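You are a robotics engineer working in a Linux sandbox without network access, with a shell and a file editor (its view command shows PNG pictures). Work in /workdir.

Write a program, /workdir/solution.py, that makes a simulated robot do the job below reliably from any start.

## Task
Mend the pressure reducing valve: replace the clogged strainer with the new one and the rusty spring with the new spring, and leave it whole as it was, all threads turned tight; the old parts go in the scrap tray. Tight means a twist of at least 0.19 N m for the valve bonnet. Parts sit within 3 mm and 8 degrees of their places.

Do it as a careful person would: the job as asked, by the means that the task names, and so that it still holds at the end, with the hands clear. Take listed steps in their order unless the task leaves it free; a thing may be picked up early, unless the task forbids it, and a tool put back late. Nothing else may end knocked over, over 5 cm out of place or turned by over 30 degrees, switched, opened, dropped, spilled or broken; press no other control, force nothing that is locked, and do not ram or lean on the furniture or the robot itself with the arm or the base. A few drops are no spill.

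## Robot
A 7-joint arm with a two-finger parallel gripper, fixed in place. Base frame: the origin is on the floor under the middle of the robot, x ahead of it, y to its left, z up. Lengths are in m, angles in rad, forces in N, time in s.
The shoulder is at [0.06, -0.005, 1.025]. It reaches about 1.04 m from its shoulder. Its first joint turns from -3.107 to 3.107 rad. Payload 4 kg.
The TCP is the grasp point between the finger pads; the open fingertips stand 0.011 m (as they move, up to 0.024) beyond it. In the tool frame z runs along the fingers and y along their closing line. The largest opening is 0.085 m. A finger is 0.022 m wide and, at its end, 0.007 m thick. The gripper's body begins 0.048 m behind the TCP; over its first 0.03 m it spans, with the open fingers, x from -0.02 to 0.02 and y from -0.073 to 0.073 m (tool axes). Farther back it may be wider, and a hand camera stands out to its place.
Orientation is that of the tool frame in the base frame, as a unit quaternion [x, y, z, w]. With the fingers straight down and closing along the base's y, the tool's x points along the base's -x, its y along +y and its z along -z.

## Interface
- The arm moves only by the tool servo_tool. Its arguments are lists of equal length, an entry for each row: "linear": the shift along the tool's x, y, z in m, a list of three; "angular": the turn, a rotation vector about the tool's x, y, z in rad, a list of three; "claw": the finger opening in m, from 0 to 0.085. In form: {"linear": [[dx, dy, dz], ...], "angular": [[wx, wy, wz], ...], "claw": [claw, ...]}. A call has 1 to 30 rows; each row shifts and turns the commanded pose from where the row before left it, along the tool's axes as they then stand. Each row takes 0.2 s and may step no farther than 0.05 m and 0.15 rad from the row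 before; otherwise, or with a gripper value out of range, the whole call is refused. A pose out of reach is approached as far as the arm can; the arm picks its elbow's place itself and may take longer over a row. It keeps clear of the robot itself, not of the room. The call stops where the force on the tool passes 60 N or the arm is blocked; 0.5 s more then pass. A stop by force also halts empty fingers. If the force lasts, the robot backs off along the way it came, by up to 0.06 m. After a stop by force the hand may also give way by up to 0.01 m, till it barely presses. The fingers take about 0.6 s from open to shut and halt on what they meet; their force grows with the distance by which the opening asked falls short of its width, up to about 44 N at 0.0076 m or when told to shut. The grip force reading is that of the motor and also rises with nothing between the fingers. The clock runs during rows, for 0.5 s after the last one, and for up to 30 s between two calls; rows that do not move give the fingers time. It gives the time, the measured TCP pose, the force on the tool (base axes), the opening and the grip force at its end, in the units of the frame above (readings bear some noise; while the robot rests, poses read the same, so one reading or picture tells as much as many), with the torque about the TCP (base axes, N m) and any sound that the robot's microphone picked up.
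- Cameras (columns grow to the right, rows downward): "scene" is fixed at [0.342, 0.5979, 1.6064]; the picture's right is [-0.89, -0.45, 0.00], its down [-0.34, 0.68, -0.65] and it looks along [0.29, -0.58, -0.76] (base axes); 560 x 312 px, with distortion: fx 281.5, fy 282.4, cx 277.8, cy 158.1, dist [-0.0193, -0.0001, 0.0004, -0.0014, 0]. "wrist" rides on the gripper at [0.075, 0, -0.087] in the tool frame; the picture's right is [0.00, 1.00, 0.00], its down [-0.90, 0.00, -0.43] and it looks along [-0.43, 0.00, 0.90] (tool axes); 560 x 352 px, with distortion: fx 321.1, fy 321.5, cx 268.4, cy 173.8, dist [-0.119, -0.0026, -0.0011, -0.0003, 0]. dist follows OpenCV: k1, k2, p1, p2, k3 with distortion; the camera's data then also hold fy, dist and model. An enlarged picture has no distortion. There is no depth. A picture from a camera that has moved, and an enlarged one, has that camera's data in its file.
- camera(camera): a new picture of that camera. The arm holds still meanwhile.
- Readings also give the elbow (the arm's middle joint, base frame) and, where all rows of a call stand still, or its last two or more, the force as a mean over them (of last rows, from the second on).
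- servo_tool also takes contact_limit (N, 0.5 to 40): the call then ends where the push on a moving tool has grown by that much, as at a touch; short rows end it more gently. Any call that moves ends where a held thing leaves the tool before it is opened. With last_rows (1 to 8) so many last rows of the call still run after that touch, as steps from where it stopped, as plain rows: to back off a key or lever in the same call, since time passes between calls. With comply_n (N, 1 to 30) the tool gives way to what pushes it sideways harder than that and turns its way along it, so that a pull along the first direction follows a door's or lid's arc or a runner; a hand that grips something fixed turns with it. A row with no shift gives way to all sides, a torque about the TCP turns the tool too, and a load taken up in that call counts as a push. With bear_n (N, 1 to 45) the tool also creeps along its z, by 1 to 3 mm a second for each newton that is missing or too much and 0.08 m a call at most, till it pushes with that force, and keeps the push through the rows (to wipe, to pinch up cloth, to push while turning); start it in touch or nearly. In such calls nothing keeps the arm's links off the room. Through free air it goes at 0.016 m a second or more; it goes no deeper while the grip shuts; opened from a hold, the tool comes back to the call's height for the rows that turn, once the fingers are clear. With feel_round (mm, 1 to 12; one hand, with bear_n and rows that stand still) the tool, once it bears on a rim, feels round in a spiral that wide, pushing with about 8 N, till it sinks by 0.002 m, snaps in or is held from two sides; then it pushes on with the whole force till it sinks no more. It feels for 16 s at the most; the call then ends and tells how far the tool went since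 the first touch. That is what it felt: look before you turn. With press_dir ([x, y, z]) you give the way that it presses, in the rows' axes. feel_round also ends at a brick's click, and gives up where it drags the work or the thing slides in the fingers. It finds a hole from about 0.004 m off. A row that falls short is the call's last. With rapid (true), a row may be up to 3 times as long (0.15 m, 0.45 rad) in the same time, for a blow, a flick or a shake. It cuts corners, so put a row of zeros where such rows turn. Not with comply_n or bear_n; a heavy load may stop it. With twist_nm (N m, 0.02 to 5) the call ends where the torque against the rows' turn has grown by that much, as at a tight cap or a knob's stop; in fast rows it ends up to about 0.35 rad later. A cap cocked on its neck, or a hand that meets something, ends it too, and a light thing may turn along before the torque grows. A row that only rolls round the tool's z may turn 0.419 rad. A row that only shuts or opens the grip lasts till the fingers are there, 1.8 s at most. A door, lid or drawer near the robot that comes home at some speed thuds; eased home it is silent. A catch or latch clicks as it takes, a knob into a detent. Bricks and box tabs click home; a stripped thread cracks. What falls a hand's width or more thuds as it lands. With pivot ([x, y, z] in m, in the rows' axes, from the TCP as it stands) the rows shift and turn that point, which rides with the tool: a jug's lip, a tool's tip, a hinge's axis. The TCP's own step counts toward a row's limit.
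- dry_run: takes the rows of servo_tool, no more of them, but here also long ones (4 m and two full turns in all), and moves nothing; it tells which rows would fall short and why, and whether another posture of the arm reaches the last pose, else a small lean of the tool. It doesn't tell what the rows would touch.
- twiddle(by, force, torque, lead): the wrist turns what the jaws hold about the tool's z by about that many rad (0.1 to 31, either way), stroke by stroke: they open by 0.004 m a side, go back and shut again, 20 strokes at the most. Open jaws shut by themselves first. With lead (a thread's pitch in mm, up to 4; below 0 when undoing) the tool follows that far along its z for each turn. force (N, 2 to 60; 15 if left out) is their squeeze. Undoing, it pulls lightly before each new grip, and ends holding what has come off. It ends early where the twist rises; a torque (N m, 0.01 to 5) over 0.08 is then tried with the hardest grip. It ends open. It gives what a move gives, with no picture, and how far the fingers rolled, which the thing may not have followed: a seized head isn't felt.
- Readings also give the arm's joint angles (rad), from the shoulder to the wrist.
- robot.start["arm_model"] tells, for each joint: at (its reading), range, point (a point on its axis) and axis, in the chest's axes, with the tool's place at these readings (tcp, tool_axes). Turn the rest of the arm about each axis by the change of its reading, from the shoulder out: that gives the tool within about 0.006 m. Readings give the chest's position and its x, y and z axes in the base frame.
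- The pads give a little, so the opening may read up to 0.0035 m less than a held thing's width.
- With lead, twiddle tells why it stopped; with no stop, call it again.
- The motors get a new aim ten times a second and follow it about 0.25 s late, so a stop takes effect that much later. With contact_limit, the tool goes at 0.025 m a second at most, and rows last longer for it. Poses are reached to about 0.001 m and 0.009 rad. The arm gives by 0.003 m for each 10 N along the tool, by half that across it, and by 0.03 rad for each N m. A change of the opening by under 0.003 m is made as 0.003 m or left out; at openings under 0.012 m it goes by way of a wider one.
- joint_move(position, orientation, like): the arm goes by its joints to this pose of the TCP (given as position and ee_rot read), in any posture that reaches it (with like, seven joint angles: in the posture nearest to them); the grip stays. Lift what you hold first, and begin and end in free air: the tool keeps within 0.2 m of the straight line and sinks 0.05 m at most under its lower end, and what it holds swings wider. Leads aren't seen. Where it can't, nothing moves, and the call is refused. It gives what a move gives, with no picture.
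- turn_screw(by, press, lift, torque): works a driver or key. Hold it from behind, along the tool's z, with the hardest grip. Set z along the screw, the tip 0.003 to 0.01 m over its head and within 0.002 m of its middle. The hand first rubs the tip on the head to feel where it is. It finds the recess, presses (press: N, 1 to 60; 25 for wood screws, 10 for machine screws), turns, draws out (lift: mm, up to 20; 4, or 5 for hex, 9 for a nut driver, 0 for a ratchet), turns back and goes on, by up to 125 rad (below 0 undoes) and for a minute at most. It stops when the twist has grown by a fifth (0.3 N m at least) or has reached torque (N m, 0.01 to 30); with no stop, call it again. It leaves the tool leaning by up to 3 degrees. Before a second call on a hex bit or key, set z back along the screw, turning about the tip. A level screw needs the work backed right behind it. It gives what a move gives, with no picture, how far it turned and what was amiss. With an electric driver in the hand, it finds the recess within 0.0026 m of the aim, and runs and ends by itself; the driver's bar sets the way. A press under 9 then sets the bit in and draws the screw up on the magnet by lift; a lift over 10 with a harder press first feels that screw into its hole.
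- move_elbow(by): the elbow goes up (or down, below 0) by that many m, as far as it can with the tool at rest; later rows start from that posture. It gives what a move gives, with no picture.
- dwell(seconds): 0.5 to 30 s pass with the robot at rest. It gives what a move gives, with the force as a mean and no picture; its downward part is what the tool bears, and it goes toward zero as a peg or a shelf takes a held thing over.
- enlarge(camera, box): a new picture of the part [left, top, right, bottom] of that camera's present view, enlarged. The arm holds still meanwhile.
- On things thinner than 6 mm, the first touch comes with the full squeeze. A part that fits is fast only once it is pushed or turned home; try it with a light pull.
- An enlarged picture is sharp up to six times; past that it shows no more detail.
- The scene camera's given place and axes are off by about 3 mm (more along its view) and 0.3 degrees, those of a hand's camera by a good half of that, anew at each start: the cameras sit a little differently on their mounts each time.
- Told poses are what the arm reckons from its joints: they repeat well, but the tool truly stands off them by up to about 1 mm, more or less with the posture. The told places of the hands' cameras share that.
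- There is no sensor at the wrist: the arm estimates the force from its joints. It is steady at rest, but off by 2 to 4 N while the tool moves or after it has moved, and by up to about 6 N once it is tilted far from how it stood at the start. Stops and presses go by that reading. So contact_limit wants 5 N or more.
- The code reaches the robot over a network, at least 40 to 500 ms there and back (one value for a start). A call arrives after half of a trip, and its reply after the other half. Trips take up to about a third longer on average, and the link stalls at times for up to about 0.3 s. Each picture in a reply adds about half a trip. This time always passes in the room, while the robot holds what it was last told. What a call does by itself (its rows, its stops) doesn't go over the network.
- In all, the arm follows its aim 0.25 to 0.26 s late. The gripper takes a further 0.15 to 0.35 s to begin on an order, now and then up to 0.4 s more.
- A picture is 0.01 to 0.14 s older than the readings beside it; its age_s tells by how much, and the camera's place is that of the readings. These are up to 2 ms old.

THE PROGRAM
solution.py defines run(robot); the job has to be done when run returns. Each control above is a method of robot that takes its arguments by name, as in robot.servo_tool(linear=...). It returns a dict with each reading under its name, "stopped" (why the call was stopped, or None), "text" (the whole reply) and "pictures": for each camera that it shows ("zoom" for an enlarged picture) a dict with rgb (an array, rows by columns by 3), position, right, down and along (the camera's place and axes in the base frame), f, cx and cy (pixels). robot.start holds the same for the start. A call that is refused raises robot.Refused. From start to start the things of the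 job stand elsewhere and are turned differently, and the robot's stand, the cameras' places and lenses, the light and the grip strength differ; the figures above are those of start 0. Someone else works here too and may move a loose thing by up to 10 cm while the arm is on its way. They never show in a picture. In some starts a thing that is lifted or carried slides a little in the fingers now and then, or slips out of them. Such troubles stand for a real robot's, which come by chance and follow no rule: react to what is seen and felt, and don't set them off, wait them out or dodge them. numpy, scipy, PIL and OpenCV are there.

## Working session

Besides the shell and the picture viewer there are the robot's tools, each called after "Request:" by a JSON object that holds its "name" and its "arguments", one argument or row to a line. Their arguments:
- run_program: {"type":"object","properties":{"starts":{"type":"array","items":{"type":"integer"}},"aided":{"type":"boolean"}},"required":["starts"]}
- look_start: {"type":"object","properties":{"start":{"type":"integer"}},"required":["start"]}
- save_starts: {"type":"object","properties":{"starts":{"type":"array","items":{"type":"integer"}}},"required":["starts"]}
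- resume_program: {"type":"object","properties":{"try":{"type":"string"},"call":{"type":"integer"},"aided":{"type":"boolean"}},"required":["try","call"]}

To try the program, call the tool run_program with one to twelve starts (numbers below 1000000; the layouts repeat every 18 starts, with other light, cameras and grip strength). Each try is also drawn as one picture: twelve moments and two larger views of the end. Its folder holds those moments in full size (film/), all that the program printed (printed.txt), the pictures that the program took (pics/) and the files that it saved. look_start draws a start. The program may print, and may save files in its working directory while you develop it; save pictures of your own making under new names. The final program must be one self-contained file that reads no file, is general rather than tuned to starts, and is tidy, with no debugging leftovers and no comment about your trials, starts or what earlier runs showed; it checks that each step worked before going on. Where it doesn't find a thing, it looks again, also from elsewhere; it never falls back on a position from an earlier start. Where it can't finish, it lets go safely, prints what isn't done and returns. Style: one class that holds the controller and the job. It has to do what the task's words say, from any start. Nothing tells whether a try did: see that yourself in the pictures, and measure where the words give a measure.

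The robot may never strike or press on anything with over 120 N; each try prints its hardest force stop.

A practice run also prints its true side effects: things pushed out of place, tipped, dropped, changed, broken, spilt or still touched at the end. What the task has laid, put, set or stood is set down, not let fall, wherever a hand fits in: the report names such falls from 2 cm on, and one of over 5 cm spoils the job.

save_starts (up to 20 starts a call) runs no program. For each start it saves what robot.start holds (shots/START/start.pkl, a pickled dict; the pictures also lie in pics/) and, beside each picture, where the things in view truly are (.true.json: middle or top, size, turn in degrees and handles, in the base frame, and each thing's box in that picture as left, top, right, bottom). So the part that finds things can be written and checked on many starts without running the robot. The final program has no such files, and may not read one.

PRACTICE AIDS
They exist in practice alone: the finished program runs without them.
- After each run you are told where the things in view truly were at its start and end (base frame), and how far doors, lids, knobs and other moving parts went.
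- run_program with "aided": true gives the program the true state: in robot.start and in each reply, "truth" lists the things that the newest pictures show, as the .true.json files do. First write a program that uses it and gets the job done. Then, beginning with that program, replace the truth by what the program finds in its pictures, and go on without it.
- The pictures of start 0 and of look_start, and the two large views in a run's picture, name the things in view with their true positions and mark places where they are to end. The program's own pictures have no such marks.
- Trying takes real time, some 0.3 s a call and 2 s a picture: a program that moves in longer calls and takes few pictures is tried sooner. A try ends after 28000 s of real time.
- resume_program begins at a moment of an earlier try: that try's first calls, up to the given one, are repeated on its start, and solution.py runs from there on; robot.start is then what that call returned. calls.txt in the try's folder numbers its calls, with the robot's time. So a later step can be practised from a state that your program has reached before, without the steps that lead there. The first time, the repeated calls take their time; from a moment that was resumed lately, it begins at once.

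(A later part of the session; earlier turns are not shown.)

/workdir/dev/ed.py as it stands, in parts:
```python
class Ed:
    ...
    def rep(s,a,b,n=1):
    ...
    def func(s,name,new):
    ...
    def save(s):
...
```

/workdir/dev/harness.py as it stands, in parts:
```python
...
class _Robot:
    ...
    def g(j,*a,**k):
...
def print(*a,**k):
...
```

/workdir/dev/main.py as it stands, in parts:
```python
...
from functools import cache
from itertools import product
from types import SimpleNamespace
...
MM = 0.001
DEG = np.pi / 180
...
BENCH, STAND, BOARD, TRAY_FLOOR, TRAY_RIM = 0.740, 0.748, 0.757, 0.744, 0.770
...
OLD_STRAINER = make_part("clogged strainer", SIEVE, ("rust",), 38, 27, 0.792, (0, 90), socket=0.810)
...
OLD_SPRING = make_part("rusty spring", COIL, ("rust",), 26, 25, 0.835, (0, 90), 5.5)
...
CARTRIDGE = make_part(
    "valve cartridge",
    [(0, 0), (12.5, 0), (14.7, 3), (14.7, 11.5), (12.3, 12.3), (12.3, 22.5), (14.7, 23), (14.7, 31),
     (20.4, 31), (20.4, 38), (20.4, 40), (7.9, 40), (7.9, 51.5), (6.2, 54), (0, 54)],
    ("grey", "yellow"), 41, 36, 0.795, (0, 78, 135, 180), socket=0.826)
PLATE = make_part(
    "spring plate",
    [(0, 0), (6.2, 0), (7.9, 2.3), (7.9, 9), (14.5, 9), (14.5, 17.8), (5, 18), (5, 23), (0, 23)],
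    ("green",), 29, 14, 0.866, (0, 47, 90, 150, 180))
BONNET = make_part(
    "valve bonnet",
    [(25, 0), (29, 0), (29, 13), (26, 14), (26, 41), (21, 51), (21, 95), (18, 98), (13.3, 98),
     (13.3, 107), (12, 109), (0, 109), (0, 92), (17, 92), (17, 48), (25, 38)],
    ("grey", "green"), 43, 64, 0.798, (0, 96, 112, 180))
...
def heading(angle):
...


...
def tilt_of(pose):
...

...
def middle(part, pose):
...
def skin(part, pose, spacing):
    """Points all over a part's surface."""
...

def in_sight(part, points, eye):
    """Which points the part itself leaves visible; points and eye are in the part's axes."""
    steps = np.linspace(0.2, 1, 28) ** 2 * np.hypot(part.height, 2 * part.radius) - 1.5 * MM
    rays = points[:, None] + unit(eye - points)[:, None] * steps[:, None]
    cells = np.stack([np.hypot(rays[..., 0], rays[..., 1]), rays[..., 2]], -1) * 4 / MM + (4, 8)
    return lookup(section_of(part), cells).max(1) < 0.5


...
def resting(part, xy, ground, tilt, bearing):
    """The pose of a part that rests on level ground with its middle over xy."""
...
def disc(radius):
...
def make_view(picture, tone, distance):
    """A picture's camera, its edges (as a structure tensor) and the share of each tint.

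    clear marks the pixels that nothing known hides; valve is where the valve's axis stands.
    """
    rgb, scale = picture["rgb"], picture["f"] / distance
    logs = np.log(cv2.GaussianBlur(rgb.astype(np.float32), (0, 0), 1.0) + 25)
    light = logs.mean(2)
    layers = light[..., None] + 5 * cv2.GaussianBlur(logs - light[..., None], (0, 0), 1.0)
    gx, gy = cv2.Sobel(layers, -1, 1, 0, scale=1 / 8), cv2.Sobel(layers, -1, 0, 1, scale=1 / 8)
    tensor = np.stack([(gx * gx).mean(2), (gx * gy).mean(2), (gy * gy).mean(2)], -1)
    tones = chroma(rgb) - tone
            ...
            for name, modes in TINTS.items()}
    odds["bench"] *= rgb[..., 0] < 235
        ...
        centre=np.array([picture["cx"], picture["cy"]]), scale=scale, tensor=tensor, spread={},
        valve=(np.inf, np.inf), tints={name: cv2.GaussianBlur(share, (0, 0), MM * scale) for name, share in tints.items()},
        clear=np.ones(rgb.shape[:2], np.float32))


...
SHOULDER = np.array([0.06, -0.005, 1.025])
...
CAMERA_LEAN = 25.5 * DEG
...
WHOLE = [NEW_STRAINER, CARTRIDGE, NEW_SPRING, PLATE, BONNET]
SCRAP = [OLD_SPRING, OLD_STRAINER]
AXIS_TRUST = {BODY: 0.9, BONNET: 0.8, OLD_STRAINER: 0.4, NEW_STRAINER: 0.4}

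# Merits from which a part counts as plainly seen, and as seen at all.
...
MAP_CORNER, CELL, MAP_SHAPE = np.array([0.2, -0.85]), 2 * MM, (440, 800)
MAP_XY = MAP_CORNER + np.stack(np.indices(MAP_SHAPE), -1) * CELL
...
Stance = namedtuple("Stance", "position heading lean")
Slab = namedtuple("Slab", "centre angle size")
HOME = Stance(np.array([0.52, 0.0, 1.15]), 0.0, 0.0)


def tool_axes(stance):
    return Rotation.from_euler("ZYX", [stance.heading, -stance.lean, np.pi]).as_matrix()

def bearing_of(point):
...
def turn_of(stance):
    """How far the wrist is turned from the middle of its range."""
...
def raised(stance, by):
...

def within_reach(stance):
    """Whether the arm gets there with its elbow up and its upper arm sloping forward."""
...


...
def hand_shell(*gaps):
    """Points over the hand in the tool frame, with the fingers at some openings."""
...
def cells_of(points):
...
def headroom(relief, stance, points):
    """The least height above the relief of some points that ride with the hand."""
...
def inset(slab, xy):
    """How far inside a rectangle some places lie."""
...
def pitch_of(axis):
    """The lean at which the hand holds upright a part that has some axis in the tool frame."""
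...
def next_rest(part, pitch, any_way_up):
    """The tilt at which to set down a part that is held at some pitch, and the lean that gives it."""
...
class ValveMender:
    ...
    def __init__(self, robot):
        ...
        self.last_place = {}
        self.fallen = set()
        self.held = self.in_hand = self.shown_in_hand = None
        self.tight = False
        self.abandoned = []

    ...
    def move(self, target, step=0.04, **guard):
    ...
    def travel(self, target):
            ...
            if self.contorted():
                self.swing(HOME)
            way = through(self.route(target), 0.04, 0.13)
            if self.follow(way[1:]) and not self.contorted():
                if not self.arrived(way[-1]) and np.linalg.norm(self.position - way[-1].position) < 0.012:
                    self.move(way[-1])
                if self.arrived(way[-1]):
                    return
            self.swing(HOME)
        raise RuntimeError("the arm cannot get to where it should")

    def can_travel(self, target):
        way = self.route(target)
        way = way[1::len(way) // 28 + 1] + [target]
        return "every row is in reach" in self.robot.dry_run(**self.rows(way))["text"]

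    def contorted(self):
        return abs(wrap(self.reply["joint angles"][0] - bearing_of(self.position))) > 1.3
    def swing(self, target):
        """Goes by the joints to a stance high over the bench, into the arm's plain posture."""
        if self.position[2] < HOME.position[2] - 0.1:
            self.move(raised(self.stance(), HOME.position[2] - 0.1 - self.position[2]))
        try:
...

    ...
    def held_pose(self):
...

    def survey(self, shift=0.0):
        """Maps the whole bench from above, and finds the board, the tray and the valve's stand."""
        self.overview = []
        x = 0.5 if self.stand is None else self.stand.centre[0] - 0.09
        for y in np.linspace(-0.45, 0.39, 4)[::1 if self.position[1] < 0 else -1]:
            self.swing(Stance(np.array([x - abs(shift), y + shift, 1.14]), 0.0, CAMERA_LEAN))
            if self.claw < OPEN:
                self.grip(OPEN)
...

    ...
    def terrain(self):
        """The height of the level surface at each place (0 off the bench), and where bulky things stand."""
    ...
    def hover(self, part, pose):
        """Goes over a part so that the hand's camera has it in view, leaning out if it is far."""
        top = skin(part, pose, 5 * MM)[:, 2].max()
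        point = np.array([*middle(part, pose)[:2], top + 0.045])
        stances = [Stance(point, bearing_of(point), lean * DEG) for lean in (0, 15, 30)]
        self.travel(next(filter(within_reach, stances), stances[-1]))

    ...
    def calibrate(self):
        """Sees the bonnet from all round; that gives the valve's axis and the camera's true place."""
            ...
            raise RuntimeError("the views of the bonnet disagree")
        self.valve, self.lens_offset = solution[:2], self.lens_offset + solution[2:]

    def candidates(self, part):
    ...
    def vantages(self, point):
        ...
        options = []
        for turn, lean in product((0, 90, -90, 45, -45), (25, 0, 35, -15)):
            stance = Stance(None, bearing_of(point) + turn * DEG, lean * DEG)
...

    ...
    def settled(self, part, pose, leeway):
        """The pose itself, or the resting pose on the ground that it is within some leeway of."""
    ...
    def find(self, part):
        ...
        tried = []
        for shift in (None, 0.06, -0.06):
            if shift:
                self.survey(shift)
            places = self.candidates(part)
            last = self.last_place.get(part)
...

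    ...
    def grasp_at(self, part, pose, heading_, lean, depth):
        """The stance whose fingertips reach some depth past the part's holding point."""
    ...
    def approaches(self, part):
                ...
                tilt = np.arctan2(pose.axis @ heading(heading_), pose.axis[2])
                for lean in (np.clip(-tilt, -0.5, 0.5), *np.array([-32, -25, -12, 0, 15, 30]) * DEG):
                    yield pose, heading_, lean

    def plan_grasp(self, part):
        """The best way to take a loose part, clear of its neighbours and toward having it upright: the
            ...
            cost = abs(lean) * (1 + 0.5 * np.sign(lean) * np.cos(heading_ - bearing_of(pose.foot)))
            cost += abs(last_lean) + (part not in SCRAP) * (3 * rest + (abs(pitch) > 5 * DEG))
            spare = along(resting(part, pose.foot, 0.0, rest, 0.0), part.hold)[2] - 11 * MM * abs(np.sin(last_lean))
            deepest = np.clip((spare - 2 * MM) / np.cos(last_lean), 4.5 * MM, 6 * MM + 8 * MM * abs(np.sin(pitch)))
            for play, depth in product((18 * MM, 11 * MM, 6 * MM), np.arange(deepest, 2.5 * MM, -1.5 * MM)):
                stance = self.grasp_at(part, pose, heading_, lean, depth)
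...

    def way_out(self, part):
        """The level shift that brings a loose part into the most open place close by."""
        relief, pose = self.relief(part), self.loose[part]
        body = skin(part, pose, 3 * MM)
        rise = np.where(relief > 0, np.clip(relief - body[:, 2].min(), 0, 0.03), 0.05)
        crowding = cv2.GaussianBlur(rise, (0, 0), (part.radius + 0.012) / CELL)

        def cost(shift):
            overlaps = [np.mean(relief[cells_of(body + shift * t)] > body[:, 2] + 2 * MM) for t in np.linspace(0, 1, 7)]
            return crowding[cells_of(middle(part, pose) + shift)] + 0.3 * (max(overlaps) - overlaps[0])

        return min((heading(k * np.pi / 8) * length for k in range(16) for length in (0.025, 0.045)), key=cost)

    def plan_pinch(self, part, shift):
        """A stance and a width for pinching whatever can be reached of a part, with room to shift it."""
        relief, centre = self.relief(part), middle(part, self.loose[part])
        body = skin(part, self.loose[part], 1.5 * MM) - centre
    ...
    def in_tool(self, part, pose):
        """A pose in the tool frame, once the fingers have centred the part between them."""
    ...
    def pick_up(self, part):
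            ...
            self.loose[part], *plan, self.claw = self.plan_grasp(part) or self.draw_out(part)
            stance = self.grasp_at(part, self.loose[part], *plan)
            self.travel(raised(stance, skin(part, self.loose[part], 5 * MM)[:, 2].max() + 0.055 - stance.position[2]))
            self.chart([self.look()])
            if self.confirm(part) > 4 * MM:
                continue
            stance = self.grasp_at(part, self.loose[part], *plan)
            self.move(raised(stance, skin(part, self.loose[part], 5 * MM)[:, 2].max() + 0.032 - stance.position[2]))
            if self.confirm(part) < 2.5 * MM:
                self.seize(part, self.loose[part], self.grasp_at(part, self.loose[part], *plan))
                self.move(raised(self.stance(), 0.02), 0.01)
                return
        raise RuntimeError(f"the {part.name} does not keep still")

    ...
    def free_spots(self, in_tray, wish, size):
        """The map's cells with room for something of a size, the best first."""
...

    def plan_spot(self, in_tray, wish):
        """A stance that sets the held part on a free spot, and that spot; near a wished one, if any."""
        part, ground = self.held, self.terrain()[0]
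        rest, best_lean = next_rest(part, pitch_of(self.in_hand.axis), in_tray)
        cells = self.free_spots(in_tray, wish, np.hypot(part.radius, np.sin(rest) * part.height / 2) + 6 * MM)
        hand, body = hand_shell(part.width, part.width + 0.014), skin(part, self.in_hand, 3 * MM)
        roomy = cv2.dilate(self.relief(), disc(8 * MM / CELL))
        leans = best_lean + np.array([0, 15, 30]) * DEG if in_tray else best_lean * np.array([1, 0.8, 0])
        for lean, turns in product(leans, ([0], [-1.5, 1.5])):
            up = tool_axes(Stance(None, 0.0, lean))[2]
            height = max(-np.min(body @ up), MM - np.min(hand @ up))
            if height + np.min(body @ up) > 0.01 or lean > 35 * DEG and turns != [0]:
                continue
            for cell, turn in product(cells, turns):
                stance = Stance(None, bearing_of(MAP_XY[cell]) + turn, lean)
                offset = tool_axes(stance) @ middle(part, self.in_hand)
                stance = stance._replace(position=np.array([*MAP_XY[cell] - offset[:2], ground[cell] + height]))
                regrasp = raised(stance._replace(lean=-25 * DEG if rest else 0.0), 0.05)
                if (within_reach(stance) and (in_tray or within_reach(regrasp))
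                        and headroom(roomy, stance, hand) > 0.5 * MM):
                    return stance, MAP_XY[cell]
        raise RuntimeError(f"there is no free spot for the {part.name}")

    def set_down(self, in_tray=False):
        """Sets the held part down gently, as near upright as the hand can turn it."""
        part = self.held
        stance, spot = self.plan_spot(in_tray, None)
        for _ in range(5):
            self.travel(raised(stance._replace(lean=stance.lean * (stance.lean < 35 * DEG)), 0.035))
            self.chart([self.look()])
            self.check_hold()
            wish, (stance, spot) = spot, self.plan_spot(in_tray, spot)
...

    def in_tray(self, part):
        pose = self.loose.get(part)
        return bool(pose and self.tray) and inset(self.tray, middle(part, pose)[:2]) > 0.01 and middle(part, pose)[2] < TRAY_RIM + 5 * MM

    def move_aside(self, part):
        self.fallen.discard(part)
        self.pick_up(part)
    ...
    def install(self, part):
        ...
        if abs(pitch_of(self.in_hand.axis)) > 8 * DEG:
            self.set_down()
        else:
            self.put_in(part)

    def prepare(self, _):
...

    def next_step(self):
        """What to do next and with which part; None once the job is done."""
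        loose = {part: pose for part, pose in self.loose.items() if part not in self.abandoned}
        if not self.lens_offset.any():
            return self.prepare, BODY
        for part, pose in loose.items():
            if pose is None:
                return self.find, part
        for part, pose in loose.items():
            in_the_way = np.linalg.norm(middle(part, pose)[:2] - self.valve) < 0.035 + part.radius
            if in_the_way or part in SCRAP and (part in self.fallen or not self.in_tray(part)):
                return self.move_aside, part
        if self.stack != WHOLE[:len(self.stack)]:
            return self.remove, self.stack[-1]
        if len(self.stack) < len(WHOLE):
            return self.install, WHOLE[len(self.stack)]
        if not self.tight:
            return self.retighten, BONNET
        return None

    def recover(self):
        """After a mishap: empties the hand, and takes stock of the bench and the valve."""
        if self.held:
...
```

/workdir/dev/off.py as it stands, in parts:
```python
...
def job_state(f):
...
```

View /workdir/runs/030_start9/film.png

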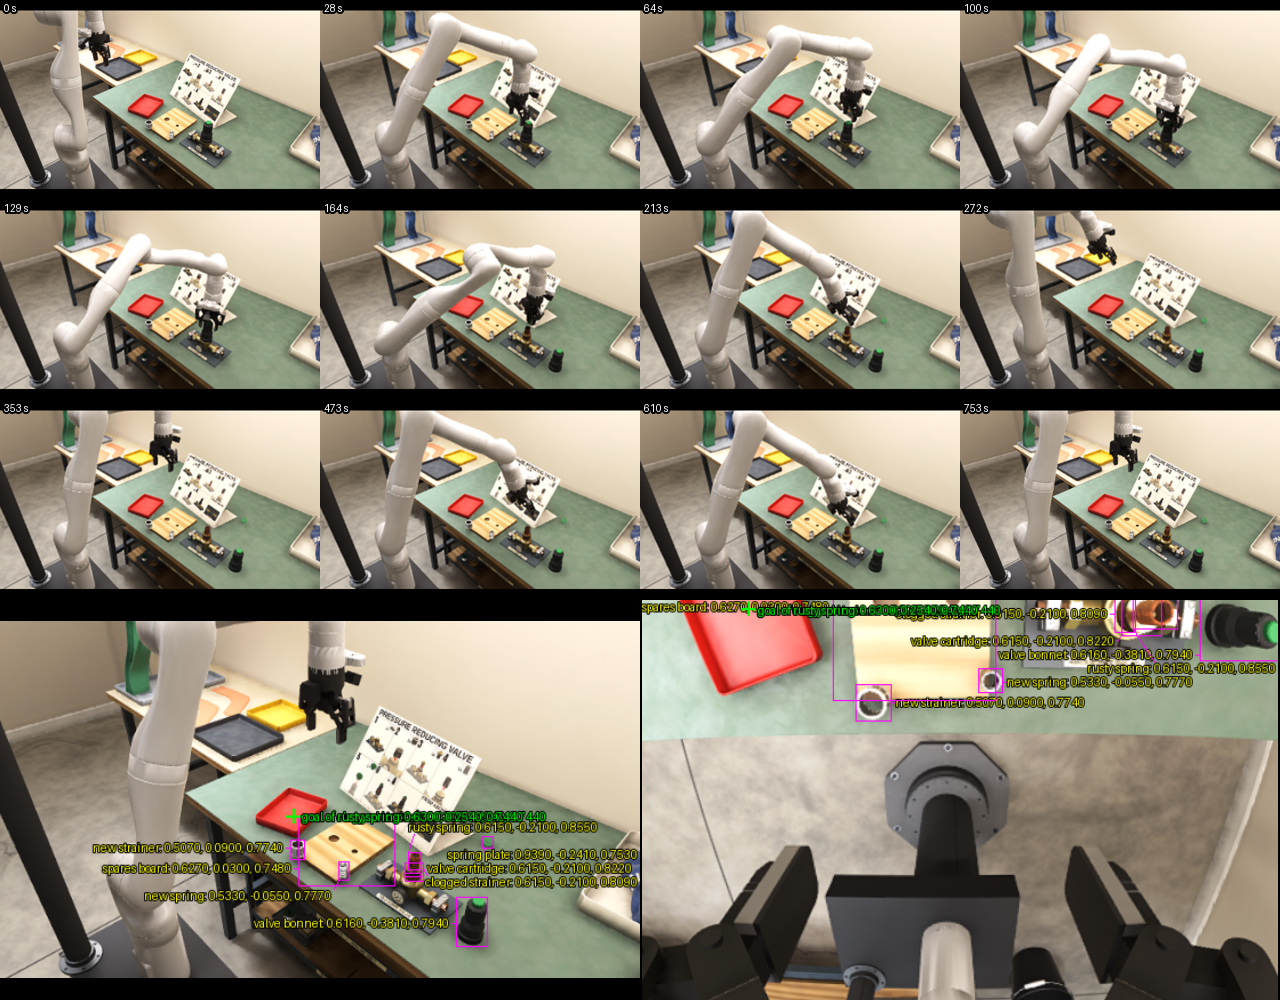

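```bash
cd /workdir/dev; cp main.py main_030.py; python - <<'EOF'
from ed import Ed
e=Ed()
e.rep('''    def survey(self, shift=0.0):
        """Maps the whole bench from above, and finds the board, the tray and the valve's stand."""
        self.overview = []
        x = 0.5 if self.stand is None else self.stand.centre[0] - 0.09
        for y in np.linspace(-0.45, 0.39, 4)[::1 if self.position[1] < 0 else -1]:
            self.swing(Stance(np.array([x - abs(shift), y + shift, 1.14]), 0.0, CAMERA_LEAN))
''','''    def survey(self, ahead=0.0, aside=0.0, outward=0.0):
        """Maps the whole bench from above, and finds the board, the tray and the valve's stand.

        The lookouts may be shifted, and the camera turned outward.
        """
        self.overview = []
        x = 0.5 if self.stand is None else self.stand.centre[0] - 0.09
        for y in np.linspace(-0.45, 0.39, 4)[::1 if self.position[1] < 0 else -1]:
            self.swing(Stance(np.array([x + ahead, y + aside, 1.14]), 0.0, CAMERA_LEAN + outward))
''')
e.rep('''        for shift in (None, 0.06, -0.06):
            if shift:
                self.survey(shift)
''','''        for lookout in (None, *OTHER_LOOKOUTS):
            if lookout:
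                self.survey(*lookout)
''')
e.rep('''HOME = Stance(np.array([0.52, 0.0, 1.15]), 0.0, 0.0)
''','''HOME = Stance(np.array([0.52, 0.0, 1.15]), 0.0, 0.0)

# Further surveys: how far ahead and aside the camera goes, and how far it turns outward.
OTHER_LOOKOUTS = [(-0.06, 0.06, 0.0), (0.12, -0.06, 15 * DEG)]
''')
e.rep("product((0, 90, -90, 45, -45), (25, 0, 35, -15)):","product((0, 90, -90, 45, -45), (25, 0, 35, -15, 50)):")
e.rep("np.array([-32, -25, -12, 0, 15, 30]) * DEG","np.array([-32, -25, -12, 0, 15, 30, 45]) * DEG")
e.rep("for lean in (0, 15, 30)]","for lean in (0, 15, 30, 45)]")
e.rep('''            cost += abs(last_lean) + (part not in SCRAP) * (3 * rest + (abs(pitch) > 5 * DEG))
''','''            cost += abs(last_lean) + (part not in SCRAP) * (3 * rest + (abs(pitch) > 5 * DEG))
            cost += sum(np.linalg.norm(place - middle(part, pose)) < 0.015 and np.cos(heading_ - tried) > 0.7
                        for place, tried in self.vain_approaches)
''')
e.rep('''            stance = self.grasp_at(part, self.loose[part], *plan)
            self.travel(raised(stance, skin(part, self.loose[part], 5 * MM)[:, 2].max() + 0.055 - stance.position[2]))
''','''            stance = self.grasp_at(part, self.loose[part], *plan)
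            self.vain_approaches.append((middle(part, self.loose[part]), stance.heading))
            self.travel(at_height(stance, top_of(part, self.loose[part]) + 0.055))
''')
e.rep('''            self.move(raised(stance, skin(part, self.loose[part], 5 * MM)[:, 2].max() + 0.032 - stance.position[2]))
''','''            self.move(at_height(stance, top_of(part, self.loose[part]) + 0.032))
''')
e.rep('''                self.move(raised(self.stance(), 0.02), 0.01)
                return
''','''                self.vain_approaches.clear()
                self.move(raised(self.stance(), 0.02), 0.01)
                return
''')
e.rep('''        top = skin(part, pose, 5 * MM)[:, 2].max()
        point = np.array([*middle(part, pose)[:2], top + 0.045])
''','''        point = np.array([*middle(part, pose)[:2], top_of(part, pose) + 0.045])
''')
e.rep('''def in_sight(part, points, eye):''','''def top_of(part, pose):
    return skin(part, pose, 5 * MM)[:, 2].max()


def in_sight(part, points, eye):''')
e.rep('''def within_reach(stance):''','''def at_height(stance, height):
    return raised(stance, height - stance.position[2])


def within_reach(stance):''')
e.rep("self.move(raised(self.stance(), HOME.position[2] - 0.1 - self.position[2]))","self.move(at_height(self.stance(), HOME.position[2] - 0.1))")
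e.rep('''        self.fallen = set()
''','''        self.fallen = set()
        self.vain_approaches = []
''')
e.func('way_out','''    def way_out(self, part):
        """The level shift that brings a loose part into the most open place close by, and within easy reach."""
        relief, pose = self.relief(part), self.loose[part]
        body = skin(part, pose, 3 * MM)
        rise = np.where(relief > 0, np.clip(relief - body[:, 2].min(), 0, 0.03), 0.05)
        crowding = cv2.GaussianBlur(rise, (0, 0), (part.radius + 0.012) / CELL)

        def cost(shift):
            place = middle(part, pose) + shift
            overlaps = [np.mean(relief[cells_of(body + shift * t)] > body[:, 2] + 2 * MM)
                        for t in np.linspace(0, 1, 13)]
            stretch = max(0, np.linalg.norm((place - SHOULDER)[:2]) - 0.68) + 0.1 * np.linalg.norm(shift)
            return crowding[cells_of(place)] + 0.3 * (max(overlaps) - overlaps[0]) + 0.2 * stretch

        return min((heading(k * np.pi / 8) * length for k in range(16) for length in (0.025, 0.045, 0.12)), key=cost)
''')
e.func('plan_spot','''    def plan_spot(self, in_tray, wish):
        """A stance that sets the held part on a free spot, and that spot; near a wished one, if any.

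        A part that stays lying is laid so that the next grip can right it.
        """
        part, ground = self.held, self.terrain()[0]
        rest, best_lean = next_rest(part, pitch_of(self.in_hand.axis), in_tray)
        cells = self.free_spots(in_tray, wish, np.hypot(part.radius, np.sin(rest) * part.height / 2) + 6 * MM)
        hand, body = hand_shell(part.width, part.width + 0.014), skin(part, self.in_hand, 3 * MM)
        roomy = cv2.dilate(self.relief(), disc(8 * MM / CELL))
        leans = best_lean + np.array([0, 15, 30]) * DEG if in_tray else best_lean * np.array([1, 0.8, 0])
        lying = not in_tray and np.sin(rest) > 0.1

        def feasible(stance):
            return within_reach(stance) and headroom(roomy, stance, hand) > 0.5 * MM

        for lean, turns in product(leans, [[0], [-1.5, 1.5]][::-1 if lying else 1]):
            up = tool_axes(Stance(None, 0.0, lean))[2]
            height = max(-np.min(body @ up), MM - np.min(hand @ up))
            if height + np.min(body @ up) > 0.01 or lean > 35 * DEG and turns != [0]:
                continue
            for cell, turn in product(cells, turns):
                stance = Stance(None, bearing_of(MAP_XY[cell]) + turn, lean)
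                offset, axis = [middle(part, self.in_hand), self.in_hand.axis] @ tool_axes(stance).T
                stance = stance._replace(position=np.array([*MAP_XY[cell] - offset[:2], ground[cell] + height]))
                regrasp = Stance(stance.position, np.arctan2(axis[1], axis[0]), -32 * DEG)
                regrasp = raised(regrasp if lying else stance._replace(lean=0.0), 0.05)
                if (in_tray or feasible(regrasp)) and feasible(stance):
                    return stance, MAP_XY[cell]
        raise RuntimeError(f"there is no free spot for the {part.name}")
''')
e.func('in_tray','''    def in_tray(self, part):
        if not (self.tray and self.loose.get(part)):
            return False
        centre = middle(part, self.loose[part])
        return inset(self.tray, centre[:2]) > 0.01 and centre[2] < TRAY_RIM + 5 * MM
''')
e.func('prepare','''    def prepare(self):
        for lookout in ((), *OTHER_LOOKOUTS):
            self.survey(*lookout)
            if self.stand and self.tray:
                self.calibrate()
                return
        raise RuntimeError("the valve or the tray is nowhere to be seen")
''')
e.func('next_step','''    def next_step(self):
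        """What to do next and with which part; None once the job is done."""
        loose = {part: pose for part, pose in self.loose.items() if part not in self.abandoned}
        if not self.calibrated:
            return self.prepare, None
        if self.shaken:
            return self.recover, None
        for part, pose in loose.items():
            if pose is None:
                return self.find, part
        for part, pose in loose.items():
            in_the_way = np.linalg.norm(middle(part, pose)[:2] - self.valve) < 0.035 + part.radius
            if in_the_way or part in SCRAP and (part in self.fallen or not self.in_tray(part)):
                return self.move_aside, part
        if self.stack != WHOLE[:len(self.stack)]:
            return self.remove, self.stack[-1]
        if len(self.stack) < len(WHOLE):
            return self.install, WHOLE[len(self.stack)]
        if not self.tight:
            return self.retighten, BONNET
        return None
''')
e.rep('''            self.set_down()
        self.survey()
''','''            self.set_down()
        self.survey()
        self.shaken = False
''')
e.rep('''        self.valve, self.lens_offset = solution[:2], self.lens_offset + solution[2:]
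''','''        self.valve, self.lens_offset = solution[:2], solution[2:]
        self.calibrated, self.shaken = True, False
''')
e.rep('''        self.tight = False
        self.abandoned = []''','''        self.calibrated = self.shaken = self.tight = False
        self.abandoned = []''')
e.rep('''        self.swing(HOME)
        failures, shaken = Counter(), False
        for _ in range(80):
            step = (lambda _: self.recover(), None) if shaken else self.next_step()
            if step is None:
                break
            action, part = step
            try:
                action(part)
                shaken = False
            except (RuntimeError, self.robot.Refused) as trouble:
                print(f"{self.reply['time']:.0f} s: {trouble}")
                shaken = self.lens_offset.any()
                failures[part] += 1
                if failures[part] > 6:
''','''        self.swing(HOME)
        failures = Counter()
        for action, part in islice(iter(self.next_step, None), MOST_STEPS):
            try:
                if part:
                    action(part)
                else:
                    action()
            except (RuntimeError, ValueError, self.robot.Refused) as trouble:
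                print(f"{self.reply['time']:.0f} s: {trouble}")
                self.shaken = True
                failures[part] += 1
                if failures[part] > MOST_FAILURES:
''')
e.rep("from itertools import product","from itertools import islice, product")
e.rep('''SCRAP = [OLD_SPRING, OLD_STRAINER]
''','''SCRAP = [OLD_SPRING, OLD_STRAINER]
MOST_STEPS, MOST_FAILURES = 100, 8
''')
e.rep('''        valve=(np.inf, np.inf), tints={name: cv2.GaussianBlur(share, (0, 0), MM * scale) for name, share in tints.items()},
        clear=np.ones(rgb.shape[:2], np.float32))''','''        tints={name: cv2.GaussianBlur(share, (0, 0), MM * scale) for name, share in tints.items()},
        clear=np.ones(rgb.shape[:2], np.float32), valve=(np.inf, np.inf))''')
e.save()
EOF
awk 'length>120{print FILENAME": "FNR}' main.py; python -m pyflakes main.py 2>&1 | head; cat t8.py; cat ed.py
```

```text
main.py: 1205
python3.13: No module named pyflakes
from off import *
run='../runs/029_start9';j=job_state(run+'/state_99.pkl.gz');V=load_views(run)
E=[e for e in V if 66<e['n']<=77];j.overview=[view_of(e) for e in E];j.loose[BONNET]=None;j.stack=j.stack[:4]
import main
_s=main.search
def sr(*a):
    o=_s(*a);print(round(o[0][0],2),np.round(middle(a[1],o[0][1])[:2]*1e3).astype(int),end=' ');return o
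main.search=sr
t0=time.time();P=j.candidates(BONNET);main.search=_s;print(time.time()-t0,np.round(np.array(P)*1e3).astype(int)[:,:2].tolist())
a=map_img(j)[:440];k=np.argmin([e['eye'][1] for e in E])
sheet([cv2.resize(E[k]['pic']['rgb'],(700,440)),a[:,100:]],2,'/tmp/a.png')
# pinch planning
j=job_state('../runs/029_start1/state_215.pkl.gz');ax=slab_axes(j.stand);o=np.array([*j.valve,0])
def test(part,pose,name):
    j.loose[part]=pose;t0=time.time();g=j.plan_grasp(part)
    if g: print(name,'grasp',np.round([g[1]/DEG,g[2]/DEG,g[3]*1e3,g[4]*1e3]))
    else:
        s=j.way_out(part)
        try: st,w=j.plan_pinch(part,s)
        except RuntimeError as x: print(name,x);return
        print(name,'shift',np.round(s*1e3),'pinch',np.round((st.position-middle(part,pose))*1e3),'h %.0f l %.0f w %.0f'%(st.heading/DEG,st.lean/DEG,w*1e3),'room %.1f'%(1e3*headroom(j.relief(part),st,hand_shell(w,w+.008))),'t%.0f'%(time.time()-t0))
    j.loose[part]=None;j.last_place.pop(part,None)
test(CARTRIDGE,Pose(np.array([.4759,-.263,.748]),UP),'cart')
test(OLD_SPRING,resting(OLD_SPRING,o+(-.02,-.05,0),STAND,np.pi/2,np.pi/2),'spring under pipe front')
test(OLD_SPRING,resting(OLD_SPRING,o+(.022,.05,0),STAND,np.pi/2,np.pi/2),'spring under pipe back')
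test(OLD_SPRING,resting(OLD_SPRING,o+(.083,.0,0),BENCH,np.pi/2,np.pi/2),'spring at stand edge')
test(PLATE,resting(PLATE,o+(.04,.03,0),STAND,47*DEG,2),'plate back')
test(PLATE,resting(PLATE,o+(-.035,.04,0),STAND,47*DEG,1),'plate front')
test(OLD_STRAINER,resting(OLD_STRAINER,o+(-.04,.045,0),STAND,0,1),'strainer front')
b=j.board;B=slab_axes(b)
test(NEW_SPRING,resting(NEW_SPRING,np.array([*b.centre,0])+B@(-.085-.0125,0,0),BENCH,np.pi/2,b.angle+np.pi/2),'spring at board')
test(NEW_SPRING,resting(NEW_SPRING,np.array([*b.centre,0])+B@(.085+.0125,0,0),BENCH,np.pi/2,b.angle+np.pi/2),'spring at board 2')
class Ed:
    def __init__(s,f='/workdir/dev/main.py'): s.f=f;s.s=open(f).read()
    def rep(s,a,b,n=1):
        assert s.s.count(a)==n,(s.s.count(a),a)
        s.s=s.s.replace(a,b)
    def func(s,name,new):
        "replace a def (top-level or method) by new text"
        import re
        m=list(re.finditer(r'^( *)def %s\('%name,s.s,re.M));assert len(m)>=1,name
        m=m[0];ind=len(m.group(1));lines=s.s[m.start():].split('\n');k=1
        while k<len(lines) and (not lines[k].strip() or len(lines[k])-len(lines[k].lstrip())>ind): k+=1
        while not lines[k-1].strip(): k-=1
        end=m.start()+len('\n'.join(lines[:k]))
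        s.s=s.s[:m.start()]+new.strip('\n')+s.s[end:] if new.strip() else s.s[:m.start()]+s.s[end:].lstrip('\n')
    def save(s):
        compile(s.s,s.f,'exec');open(s.f,'w').write(s.s)
        open('/workdir/solution.py','w').write(open('/workdir/dev/main.py').read()+open('/workdir/dev/harness.py').read())
```

```bash
cd /workdir/dev; python - <<'EOF'
from ed import Ed
e=Ed()
e.rep('''                    options.append((10 * min(room, MM) + min(depth, 0.012) - abs(aside) / 2 - 0.01 * lean, pinch, width))
''','''                    score = 10 * min(room, MM) + min(depth, 0.012) - abs(aside) / 2 - 0.01 * lean
                    options.append((score, pinch, width))
''')
e.save()
EOF
cat > t10.py <<'EOF'
from off import *
j=job_state('../runs/030_start1/state_232.pkl.gz');j.vain_approaches=[]
j.loose={k:v for k,v in j.loose.items() if v}
def test(part,pose,name):
    j.loose[part]=pose;j.held=None
    for it in range(4):
        t0=time.time();g=j.plan_grasp(part);pose=j.loose[part]
        if not g:
            s=j.way_out(part)
            try: st,w=j.plan_pinch(part,s)
            except RuntimeError as x: print(name,x);break
            print(name,'shift',np.round(s*1e3),'pinch h %.0f l %.0f w %.0f'%(st.heading/DEG,st.lean/DEG,w*1e3),'room %.1f'%(1e3*headroom(j.relief(part),st,hand_shell(w,w+.008))),'t%.0f'%(time.time()-t0))
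            j.loose[part]=pose._replace(foot=pose.foot+s);continue
        st=j.grasp_at(part,*g[:4]);j.position,j.axes=st.position,tool_axes(st)
        j.in_hand=j.in_tool(part,g[0]);j.held=part;j.loose[part]=None;p=pitch_of(j.in_hand.axis)
        print(name,it,'grasp turn %.0f lean %.0f pitch %.0f'%(turn_of(st)/DEG,st.lean/DEG,p/DEG),end=' ')
        if abs(p)<8*DEG: print('DONE');break
        try: st,spot=j.plan_spot(False,None)
        except RuntimeError as x: print(x);break
        j.position,j.axes=st.position,tool_axes(st);j.loose[part]=j.settled(part,j.held_pose(),.014);j.held=None
        print('spot',np.round(spot*1e3),'turn %.0f lean %.0f tilt %.0f t%.0f'%(turn_of(st)/DEG,st.lean/DEG,tilt_of(j.loose[part])/DEG,time.time()-t0))
    j.loose.pop(part);j.held=None
for h in (0,90,160,200): test(BONNET,resting(BONNET,(.66,-.36),BENCH,96*DEG,h*DEG),'bonnet%d'%h)
test(BONNET,resting(BONNET,(.66,-.36),BENCH,180*DEG,0),'bonnetdown')
for h in (0,160): test(CARTRIDGE,resting(CARTRIDGE,(.66,-.36),BENCH,135*DEG,h*DEG),'cart%d'%h)
for h in (0,90,160): test(PLATE,resting(PLATE,(.62,-.40),BENCH,150*DEG,h*DEG),'plate%d'%h)
for h in (0,90): test(PLATE,resting(PLATE,(.80,-.48),BENCH,47*DEG,h*DEG),'farplate%d'%h)
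EOF
python t10.py
```

```text
bonnet0 0 grasp turn 30 lean 0 pitch 96 spot [ 656. -326.] turn -85 lean 0 tilt 96 t1
bonnet0 1 grasp turn -85 lean -29 pitch 67 spot [ 692. -322.] turn 0 lean 67 tilt 0 t1
bonnet0 2 grasp turn 0 lean -0 pitch -0 DONE
bonnet90 0 grasp turn 120 lean -29 pitch 67 spot [ 692. -322.] turn 0 lean 67 tilt 0 t1
bonnet90 1 grasp turn 0 lean -0 pitch -0 DONE
bonnet160 0 grasp turn 11 lean 0 pitch -96 spot [ 652. -358.] turn -87 lean 0 tilt 96 t1
bonnet160 1 grasp turn 93 lean -29 pitch 67 spot [ 692. -322.] turn 0 lean 67 tilt 0 t1
bonnet160 2 grasp turn 0 lean -0 pitch -0 DONE
bonnet200 0 grasp turn -129 lean -29 pitch 67 spot [ 632. -418.] turn 0 lean 67 tilt 0 t1
bonnet200 1 grasp turn 0 lean -0 pitch 0 DONE
bonnetdown 0 grasp turn -90 lean -25 pitch 155 spot [ 428. -390.] turn 0 lean 59 tilt 96 t1
bonnetdown 1 grasp turn 0 lean -32 pitch 64 spot [ 464. -494.] turn 0 lean 64 tilt 0 t1
bonnetdown 2 grasp turn 0 lean -0 pitch -0 DONE
cart0 0 grasp turn 30 lean 0 pitch 135 spot [ 456. -366.] turn 0 lean 57 tilt 78 t1
cart0 1 grasp turn 0 lean -32 pitch 46 spot [ 464. -494.] turn 0 lean 46 tilt 0 t1
cart0 2 grasp turn 0 lean -0 pitch -0 DONE
cart160 0 grasp turn 11 lean 0 pitch -135 spot [ 656. -358.] turn -86 lean 0 tilt 135 t1
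cart160 1 grasp turn 94 lean 0 pitch 135 spot [ 456. -366.] turn 0 lean 57 tilt 78 t1
cart160 2 grasp turn 0 lean -32 pitch 46 spot [ 464. -494.] turn 0 lean 46 tilt 0 t1
cart160 3 grasp turn 0 lean -0 pitch -0 DONE
plate0 0 grasp turn 35 lean 0 pitch 150 spot [ 464. -390.] turn 0 lean 60 tilt 90 t1
plate0 1 grasp turn 0 lean -25 pitch 65 spot [ 464. -390.] turn 0 lean 65 tilt 0 t1
plate0 2 grasp turn 0 lean -0 pitch 0 DONE
plate90 0 grasp turn 125 lean 0 pitch 150 spot [ 464. -390.] turn 0 lean 60 tilt 90 t1
plate90 1 grasp turn 0 lean -25 pitch 65 spot [ 464. -390.] turn 0 lean 65 tilt 0 t1
plate90 2 grasp turn 0 lean -0 pitch 0 DONE
plate160 0 grasp turn 15 lean 15 pitch -135 spot [ 616. -398.] turn -86 lean 15 tilt 150 t1
plate160 1 grasp turn 94 lean 0 pitch 150 spot [ 464. -390.] turn 0 lean 60 tilt 90 t1
plate160 2 grasp turn 0 lean -25 pitch 65 spot [ 464. -390.] turn 0 lean 65 tilt 0 t1
plate160 3 grasp turn 0 lean -0 pitch 0 DONE
farplate0 shift [-111.   46.    0.] pinch h 292 l 42 w 28 room 1.9 t1
farplate0 1 grasp turn 34 lean 15 pitch 62 spot [ 604. -482.] turn 0 lean 62 tilt 0 t1
farplate0 2 grasp turn 0 lean 15 pitch 15 spot [ 592. -474.] turn 0 lean 15 tilt 0 t1
farplate0 3 grasp turn 0 lean -0 pitch 0 DONE
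farplate90 shift [-111.   46.    0.] pinch h 292 l 42 w 30 room 2.4 t1
farplate90 1 grasp turn -57 lean 45 pitch -2 DONE
```

Request:
{"name": "run_program", "arguments": {
  "starts": [9,2,7,16,3,5],
  "aided": true
}}

```text
start 9: the program ran to its end; ended at 1025 s after 420 calls; force stops 0; side effects: none; picture: runs/031_start9/film.png
truly, at the start (base frame, m): new strainer middle [0.507, 0.09, 0.774], turned -3.0 degrees; new spring middle [0.533, -0.055, 0.777], turned -152.0 degrees; valve bonnet middle [0.615, -0.21, 0.853], turned -90.0 degrees; scrap top [0.63, 0.254, 0.744], turned -74.0 degrees
truly, at the end (base frame, m): new strainer middle [0.507, 0.09, 0.774], turned -3.0 degrees; valve cartridge middle [0.615, -0.21, 0.822], turned -90.0 degrees; new spring middle [0.533, -0.055, 0.777], turned -152.0 degrees; spring plate middle [0.954, -0.121, 0.755], turned 51.0 degrees; valve bonnet middle [0.616, -0.382, 0.794], turned -169.0 degrees; clogged strainer middle [0.615, -0.21, 0.809], turned -90.0 degrees; rusty spring middle [0.615, -0.21, 0.855], turned -90.0 degrees; scrap top [0.63, 0.254, 0.744], turned -74.0 degrees; spares board middle [0.627, 0.03, 0.748], turned -89.0 degrees
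INJECTED drop of spring plate at [10.3, -3.8, 148.4]
170 s: the spring plate slipped out of the fingers
267 s: the spring plate is nowhere to be seen
370 s: the spring plate is nowhere to be seen
472 s: the spring plate is nowhere to be seen
600 s: the spring plate is nowhere to be seen
714 s: the spring plate is nowhere to be seen
820 s: the spring plate is nowhere to be seen
919 s: the spring plate is nowhere to be seen
1021 s: the spring plate is nowhere to be seen
Not done: the new strainer is not in the valve; the new spring is not in the valve; the spring plate is not in the valve; the valve bonnet is not in the valve; the rusty spring is not in the scrap tray; the clogged strainer is not in the scrap tray; the bonnet is not tightened

start 2: the program ran to its end; ended at 992 s after 387 calls; force stops 0; side effects: none; picture: runs/031_start2/film.png
truly, at the start (base frame, m): new strainer middle [0.533, 0.127, 0.774], turned 102.0 degrees; new spring middle [0.47, 0.041, 0.777], turned 146.0 degrees; valve bonnet middle [0.565, -0.16, 0.853], turned -90.0 degrees; scrap top [0.575, 0.308, 0.744], turned -69.0 degrees; scrap tray middle [0.575, 0.308, 0.755], turned -69.0 degrees; spares board middle [0.57, 0.091, 0.748], turned -87.0 degrees
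truly, at the end (base frame, m): new strainer middle [0.565, -0.16, 0.809], turned 72.0 degrees; valve cartridge middle [0.566, -0.16, 0.822], turned -88.0 degrees; new spring middle [0.567, -0.16, 0.855], turned 127.0 degrees; spring plate middle [0.567, -0.161, 0.877], turned -97.0 degrees; valve bonnet middle [0.721, -0.122, 0.766], turned -2.0 degrees; clogged strainer middle [0.589, 0.291, 0.761], turned -44.0 degrees; rusty spring middle [0.541, 0.274, 0.764], turned -58.0 degrees; scrap top [0.575, 0.308, 0.744], turned -69.0 degrees; spares board middle [0.57, 0.091, 0.748], turned -87.0 degrees; reducing valve stand middle [0.565, -0.16, 0.775], turned -90.0 degrees
INJECTED drop of valve bonnet at [-0.3, 0.5, 114.7]
159 s: the valve bonnet slipped out of the fingers
412 s: the valve bonnet slipped out of the fingers
545 s: the spring plate does not sit in the valve
INJECTED drop of spring plate at [37.8, -22.4, 146.3]
602 s: the spring plate slipped out of the fingers
639 s: the rusty spring does not sit in the valve
860 s: the valve bonnet lies where the fingers cannot get at it
885 s: the valve bonnet lies where the fingers cannot get at it
906 s: the valve bonnet lies where the fingers cannot get at it
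927 s: the valve bonnet lies where the fingers cannot get at it
948 s: the valve bonnet lies where the fingers cannot get at it
969 s: the valve bonnet lies where the fingers cannot get at it
990 s: the valve bonnet lies where the fingers cannot get at it
Not done: the valve bonnet is not in the valve; the bonnet is not tightened

start 7: the program ran to its end; ended at 794 s after 438 calls; force stops 0; side effects: none; picture: runs/031_start7/film.png
truly, at the start (base frame, m): new strainer middle [0.633, -0.014, 0.774], turned 179.0 degrees; new spring middle [0.569, -0.076, 0.777], turned -38.0 degrees; valve bonnet middle [0.665, -0.26, 0.853], turned -90.0 degrees; scrap top [0.67, 0.197, 0.744], turned -68.0 degrees
truly, at the end (base frame, m): new strainer middle [0.665, -0.26, 0.809], turned 157.0 degrees; valve cartridge middle [0.666, -0.26, 0.822], turned -112.0 degrees; new spring middle [0.666, -0.26, 0.855], turned -57.0 degrees; spring plate middle [0.542, -0.301, 0.747], turned 67.0 degrees; valve bonnet middle [0.611, -0.43, 0.794], turned -170.0 degrees; clogged strainer middle [0.681, 0.178, 0.761], turned -50.0 degrees; rusty spring middle [0.633, 0.158, 0.764], turned -54.0 degrees; scrap top [0.67, 0.197, 0.744], turned -68.0 degrees; spares board middle [0.686, -0.018, 0.748], turned -89.0 degrees
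INJECTED drop of spring plate at [-116.9, 1.4, 30.6]
349 s: the spring plate slipped out of the fingers
415 s: the spring plate does not keep still
472 s: the spring plate does not keep still
529 s: the spring plate does not keep still
583 s: the spring plate does not keep still
633 s: the spring plate does not keep still
682 s: the spring plate does not keep still
733 s: the spring plate does not keep still
789 s: the spring plate does not keep still
Not done: the spring plate is not in the valve; the valve bonnet is not in the valve; the bonnet is not tightened

start 16: the program ran to its end; ended at 1329 s after 449 calls; force stops 0; side effects: none; picture: runs/031_start16/film.png
truly, at the start (base frame, m): new strainer middle [0.567, 0.048, 0.774], turned 179.0 degrees; new spring middle [0.514, -0.001, 0.777], turned 14.0 degrees; valve bonnet middle [0.615, -0.21, 0.853], turned -90.0 degrees; scrap top [0.575, 0.271, 0.744], turned -86.0 degrees
truly, at the end (base frame, m): new strainer middle [0.567, 0.048, 0.774], turned 179.0 degrees; valve cartridge middle [0.615, -0.208, 0.822], turned -84.0 degrees; new spring middle [0.514, -0.001, 0.777], turned 14.0 degrees; valve bonnet middle [0.555, -0.419, 0.765], turned -119.0 degrees; clogged strainer middle [0.615, -0.209, 0.809], turned -90.0 degrees; scrap top [0.575, 0.271, 0.744], turned -86.0 degrees; spares board middle [0.614, 0.037, 0.748], turned -86.0 degrees
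INJECTED drop of valve bonnet at [-0.8, 1.0, 112.1]
168 s: the valve bonnet slipped out of the fingers
239 s: the spring plate does not sit in the valve
391 s: the spring plate is nowhere to be seen
524 s: the spring plate is nowhere to be seen
655 s: the spring plate is nowhere to be seen
782 s: the spring plate is nowhere to be seen
913 s: the spring plate is nowhere to be seen
1045 s: the spring plate is nowhere to be seen
1186 s: the spring plate is nowhere to be seen
1325 s: the spring plate is nowhere to be seen
Not done: the new strainer is not in the valve; the new spring is not in the valve; the spring plate is not in the valve; the valve bonnet is not in the valve; the rusty spring is not in the scrap tray; the clogged strainer is not in the scrap tray; the bonnet is not tightened

start 3: the program ran to its end; ended at 756 s after 483 calls; force stops 0; side effects: none; picture: runs/031_start3/film.png
truly, at the start (base frame, m): new strainer middle [0.508, 0.126, 0.774], turned -105.0 degrees; new spring middle [0.504, 0.022, 0.752], turned -10.0 degrees; valve bonnet middle [0.615, -0.11, 0.853], turned -90.0 degrees; scrap top [0.584, 0.352, 0.744], turned -95.0 degrees; reducing valve stand middle [0.615, -0.11, 0.775], turned -90.0 degrees; spares board middle [0.606, 0.121, 0.748], turned -98.0 degrees
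truly, at the end (base frame, m): valve bonnet middle [0.615, -0.11, 0.853], turned -158.0 degrees; clogged strainer middle [0.565, 0.331, 0.761], turned -48.0 degrees; rusty spring middle [0.616, 0.326, 0.764], turned -48.0 degrees; scrap top [0.584, 0.352, 0.744], turned -95.0 degrees; reducing valve stand middle [0.615, -0.11, 0.775], turned -90.0 degrees; spares board middle [0.606, 0.121, 0.748], turned -98.0 degrees
INJECTED drop of spring plate at [0.4, -17.4, 145.9]
168 s: the spring plate slipped out of the fingers
INJECTED drop of clogged strainer at [-0.2, 0.2, 84.9]
265 s: the clogged strainer slipped out of the fingers
444 s: the spring plate lay in a tight place
540 s: the spring plate is not where it was
The bonnet was turned 4.01 times, up to 0.61 N m.
The valve is mended.

start 5: the program ran to its end; ended at 573 s after 331 calls; force stops 0; side effects: none; picture: runs/031_start5/film.png
truly, at the start (base frame, m): new strainer middle [0.567, 0.134, 0.774], turned -82.0 degrees; new spring middle [0.505, 0.039, 0.777], turned 93.0 degrees; valve bonnet middle [0.615, -0.16, 0.853], turned -90.0 degrees; scrap top [0.621, 0.323, 0.744], turned -86.0 degrees
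truly, at the end (base frame, m): valve bonnet middle [0.615, -0.16, 0.853], turned -156.0 degrees; clogged strainer middle [0.663, 0.302, 0.761], turned -47.0 degrees; rusty spring middle [0.612, 0.302, 0.764], turned -45.0 degrees; scrap top [0.621, 0.323, 0.744], turned -86.0 degrees; spares board middle [0.621, 0.08, 0.748], turned -96.0 degrees; reducing valve stand middle [0.615, -0.16, 0.775], turned -90.0 degrees
INJECTED drop of new strainer at [-47.1, 256.9, 43.6]
268 s: the new strainer slipped out of the fingers
INJECTED drop of valve cartridge at [76.0, -153.6, 53.5]
339 s: the valve cartridge slipped out of the fingers
The bonnet was turned 4.01 times, up to 0.69 N m.
The valve is mended.
```

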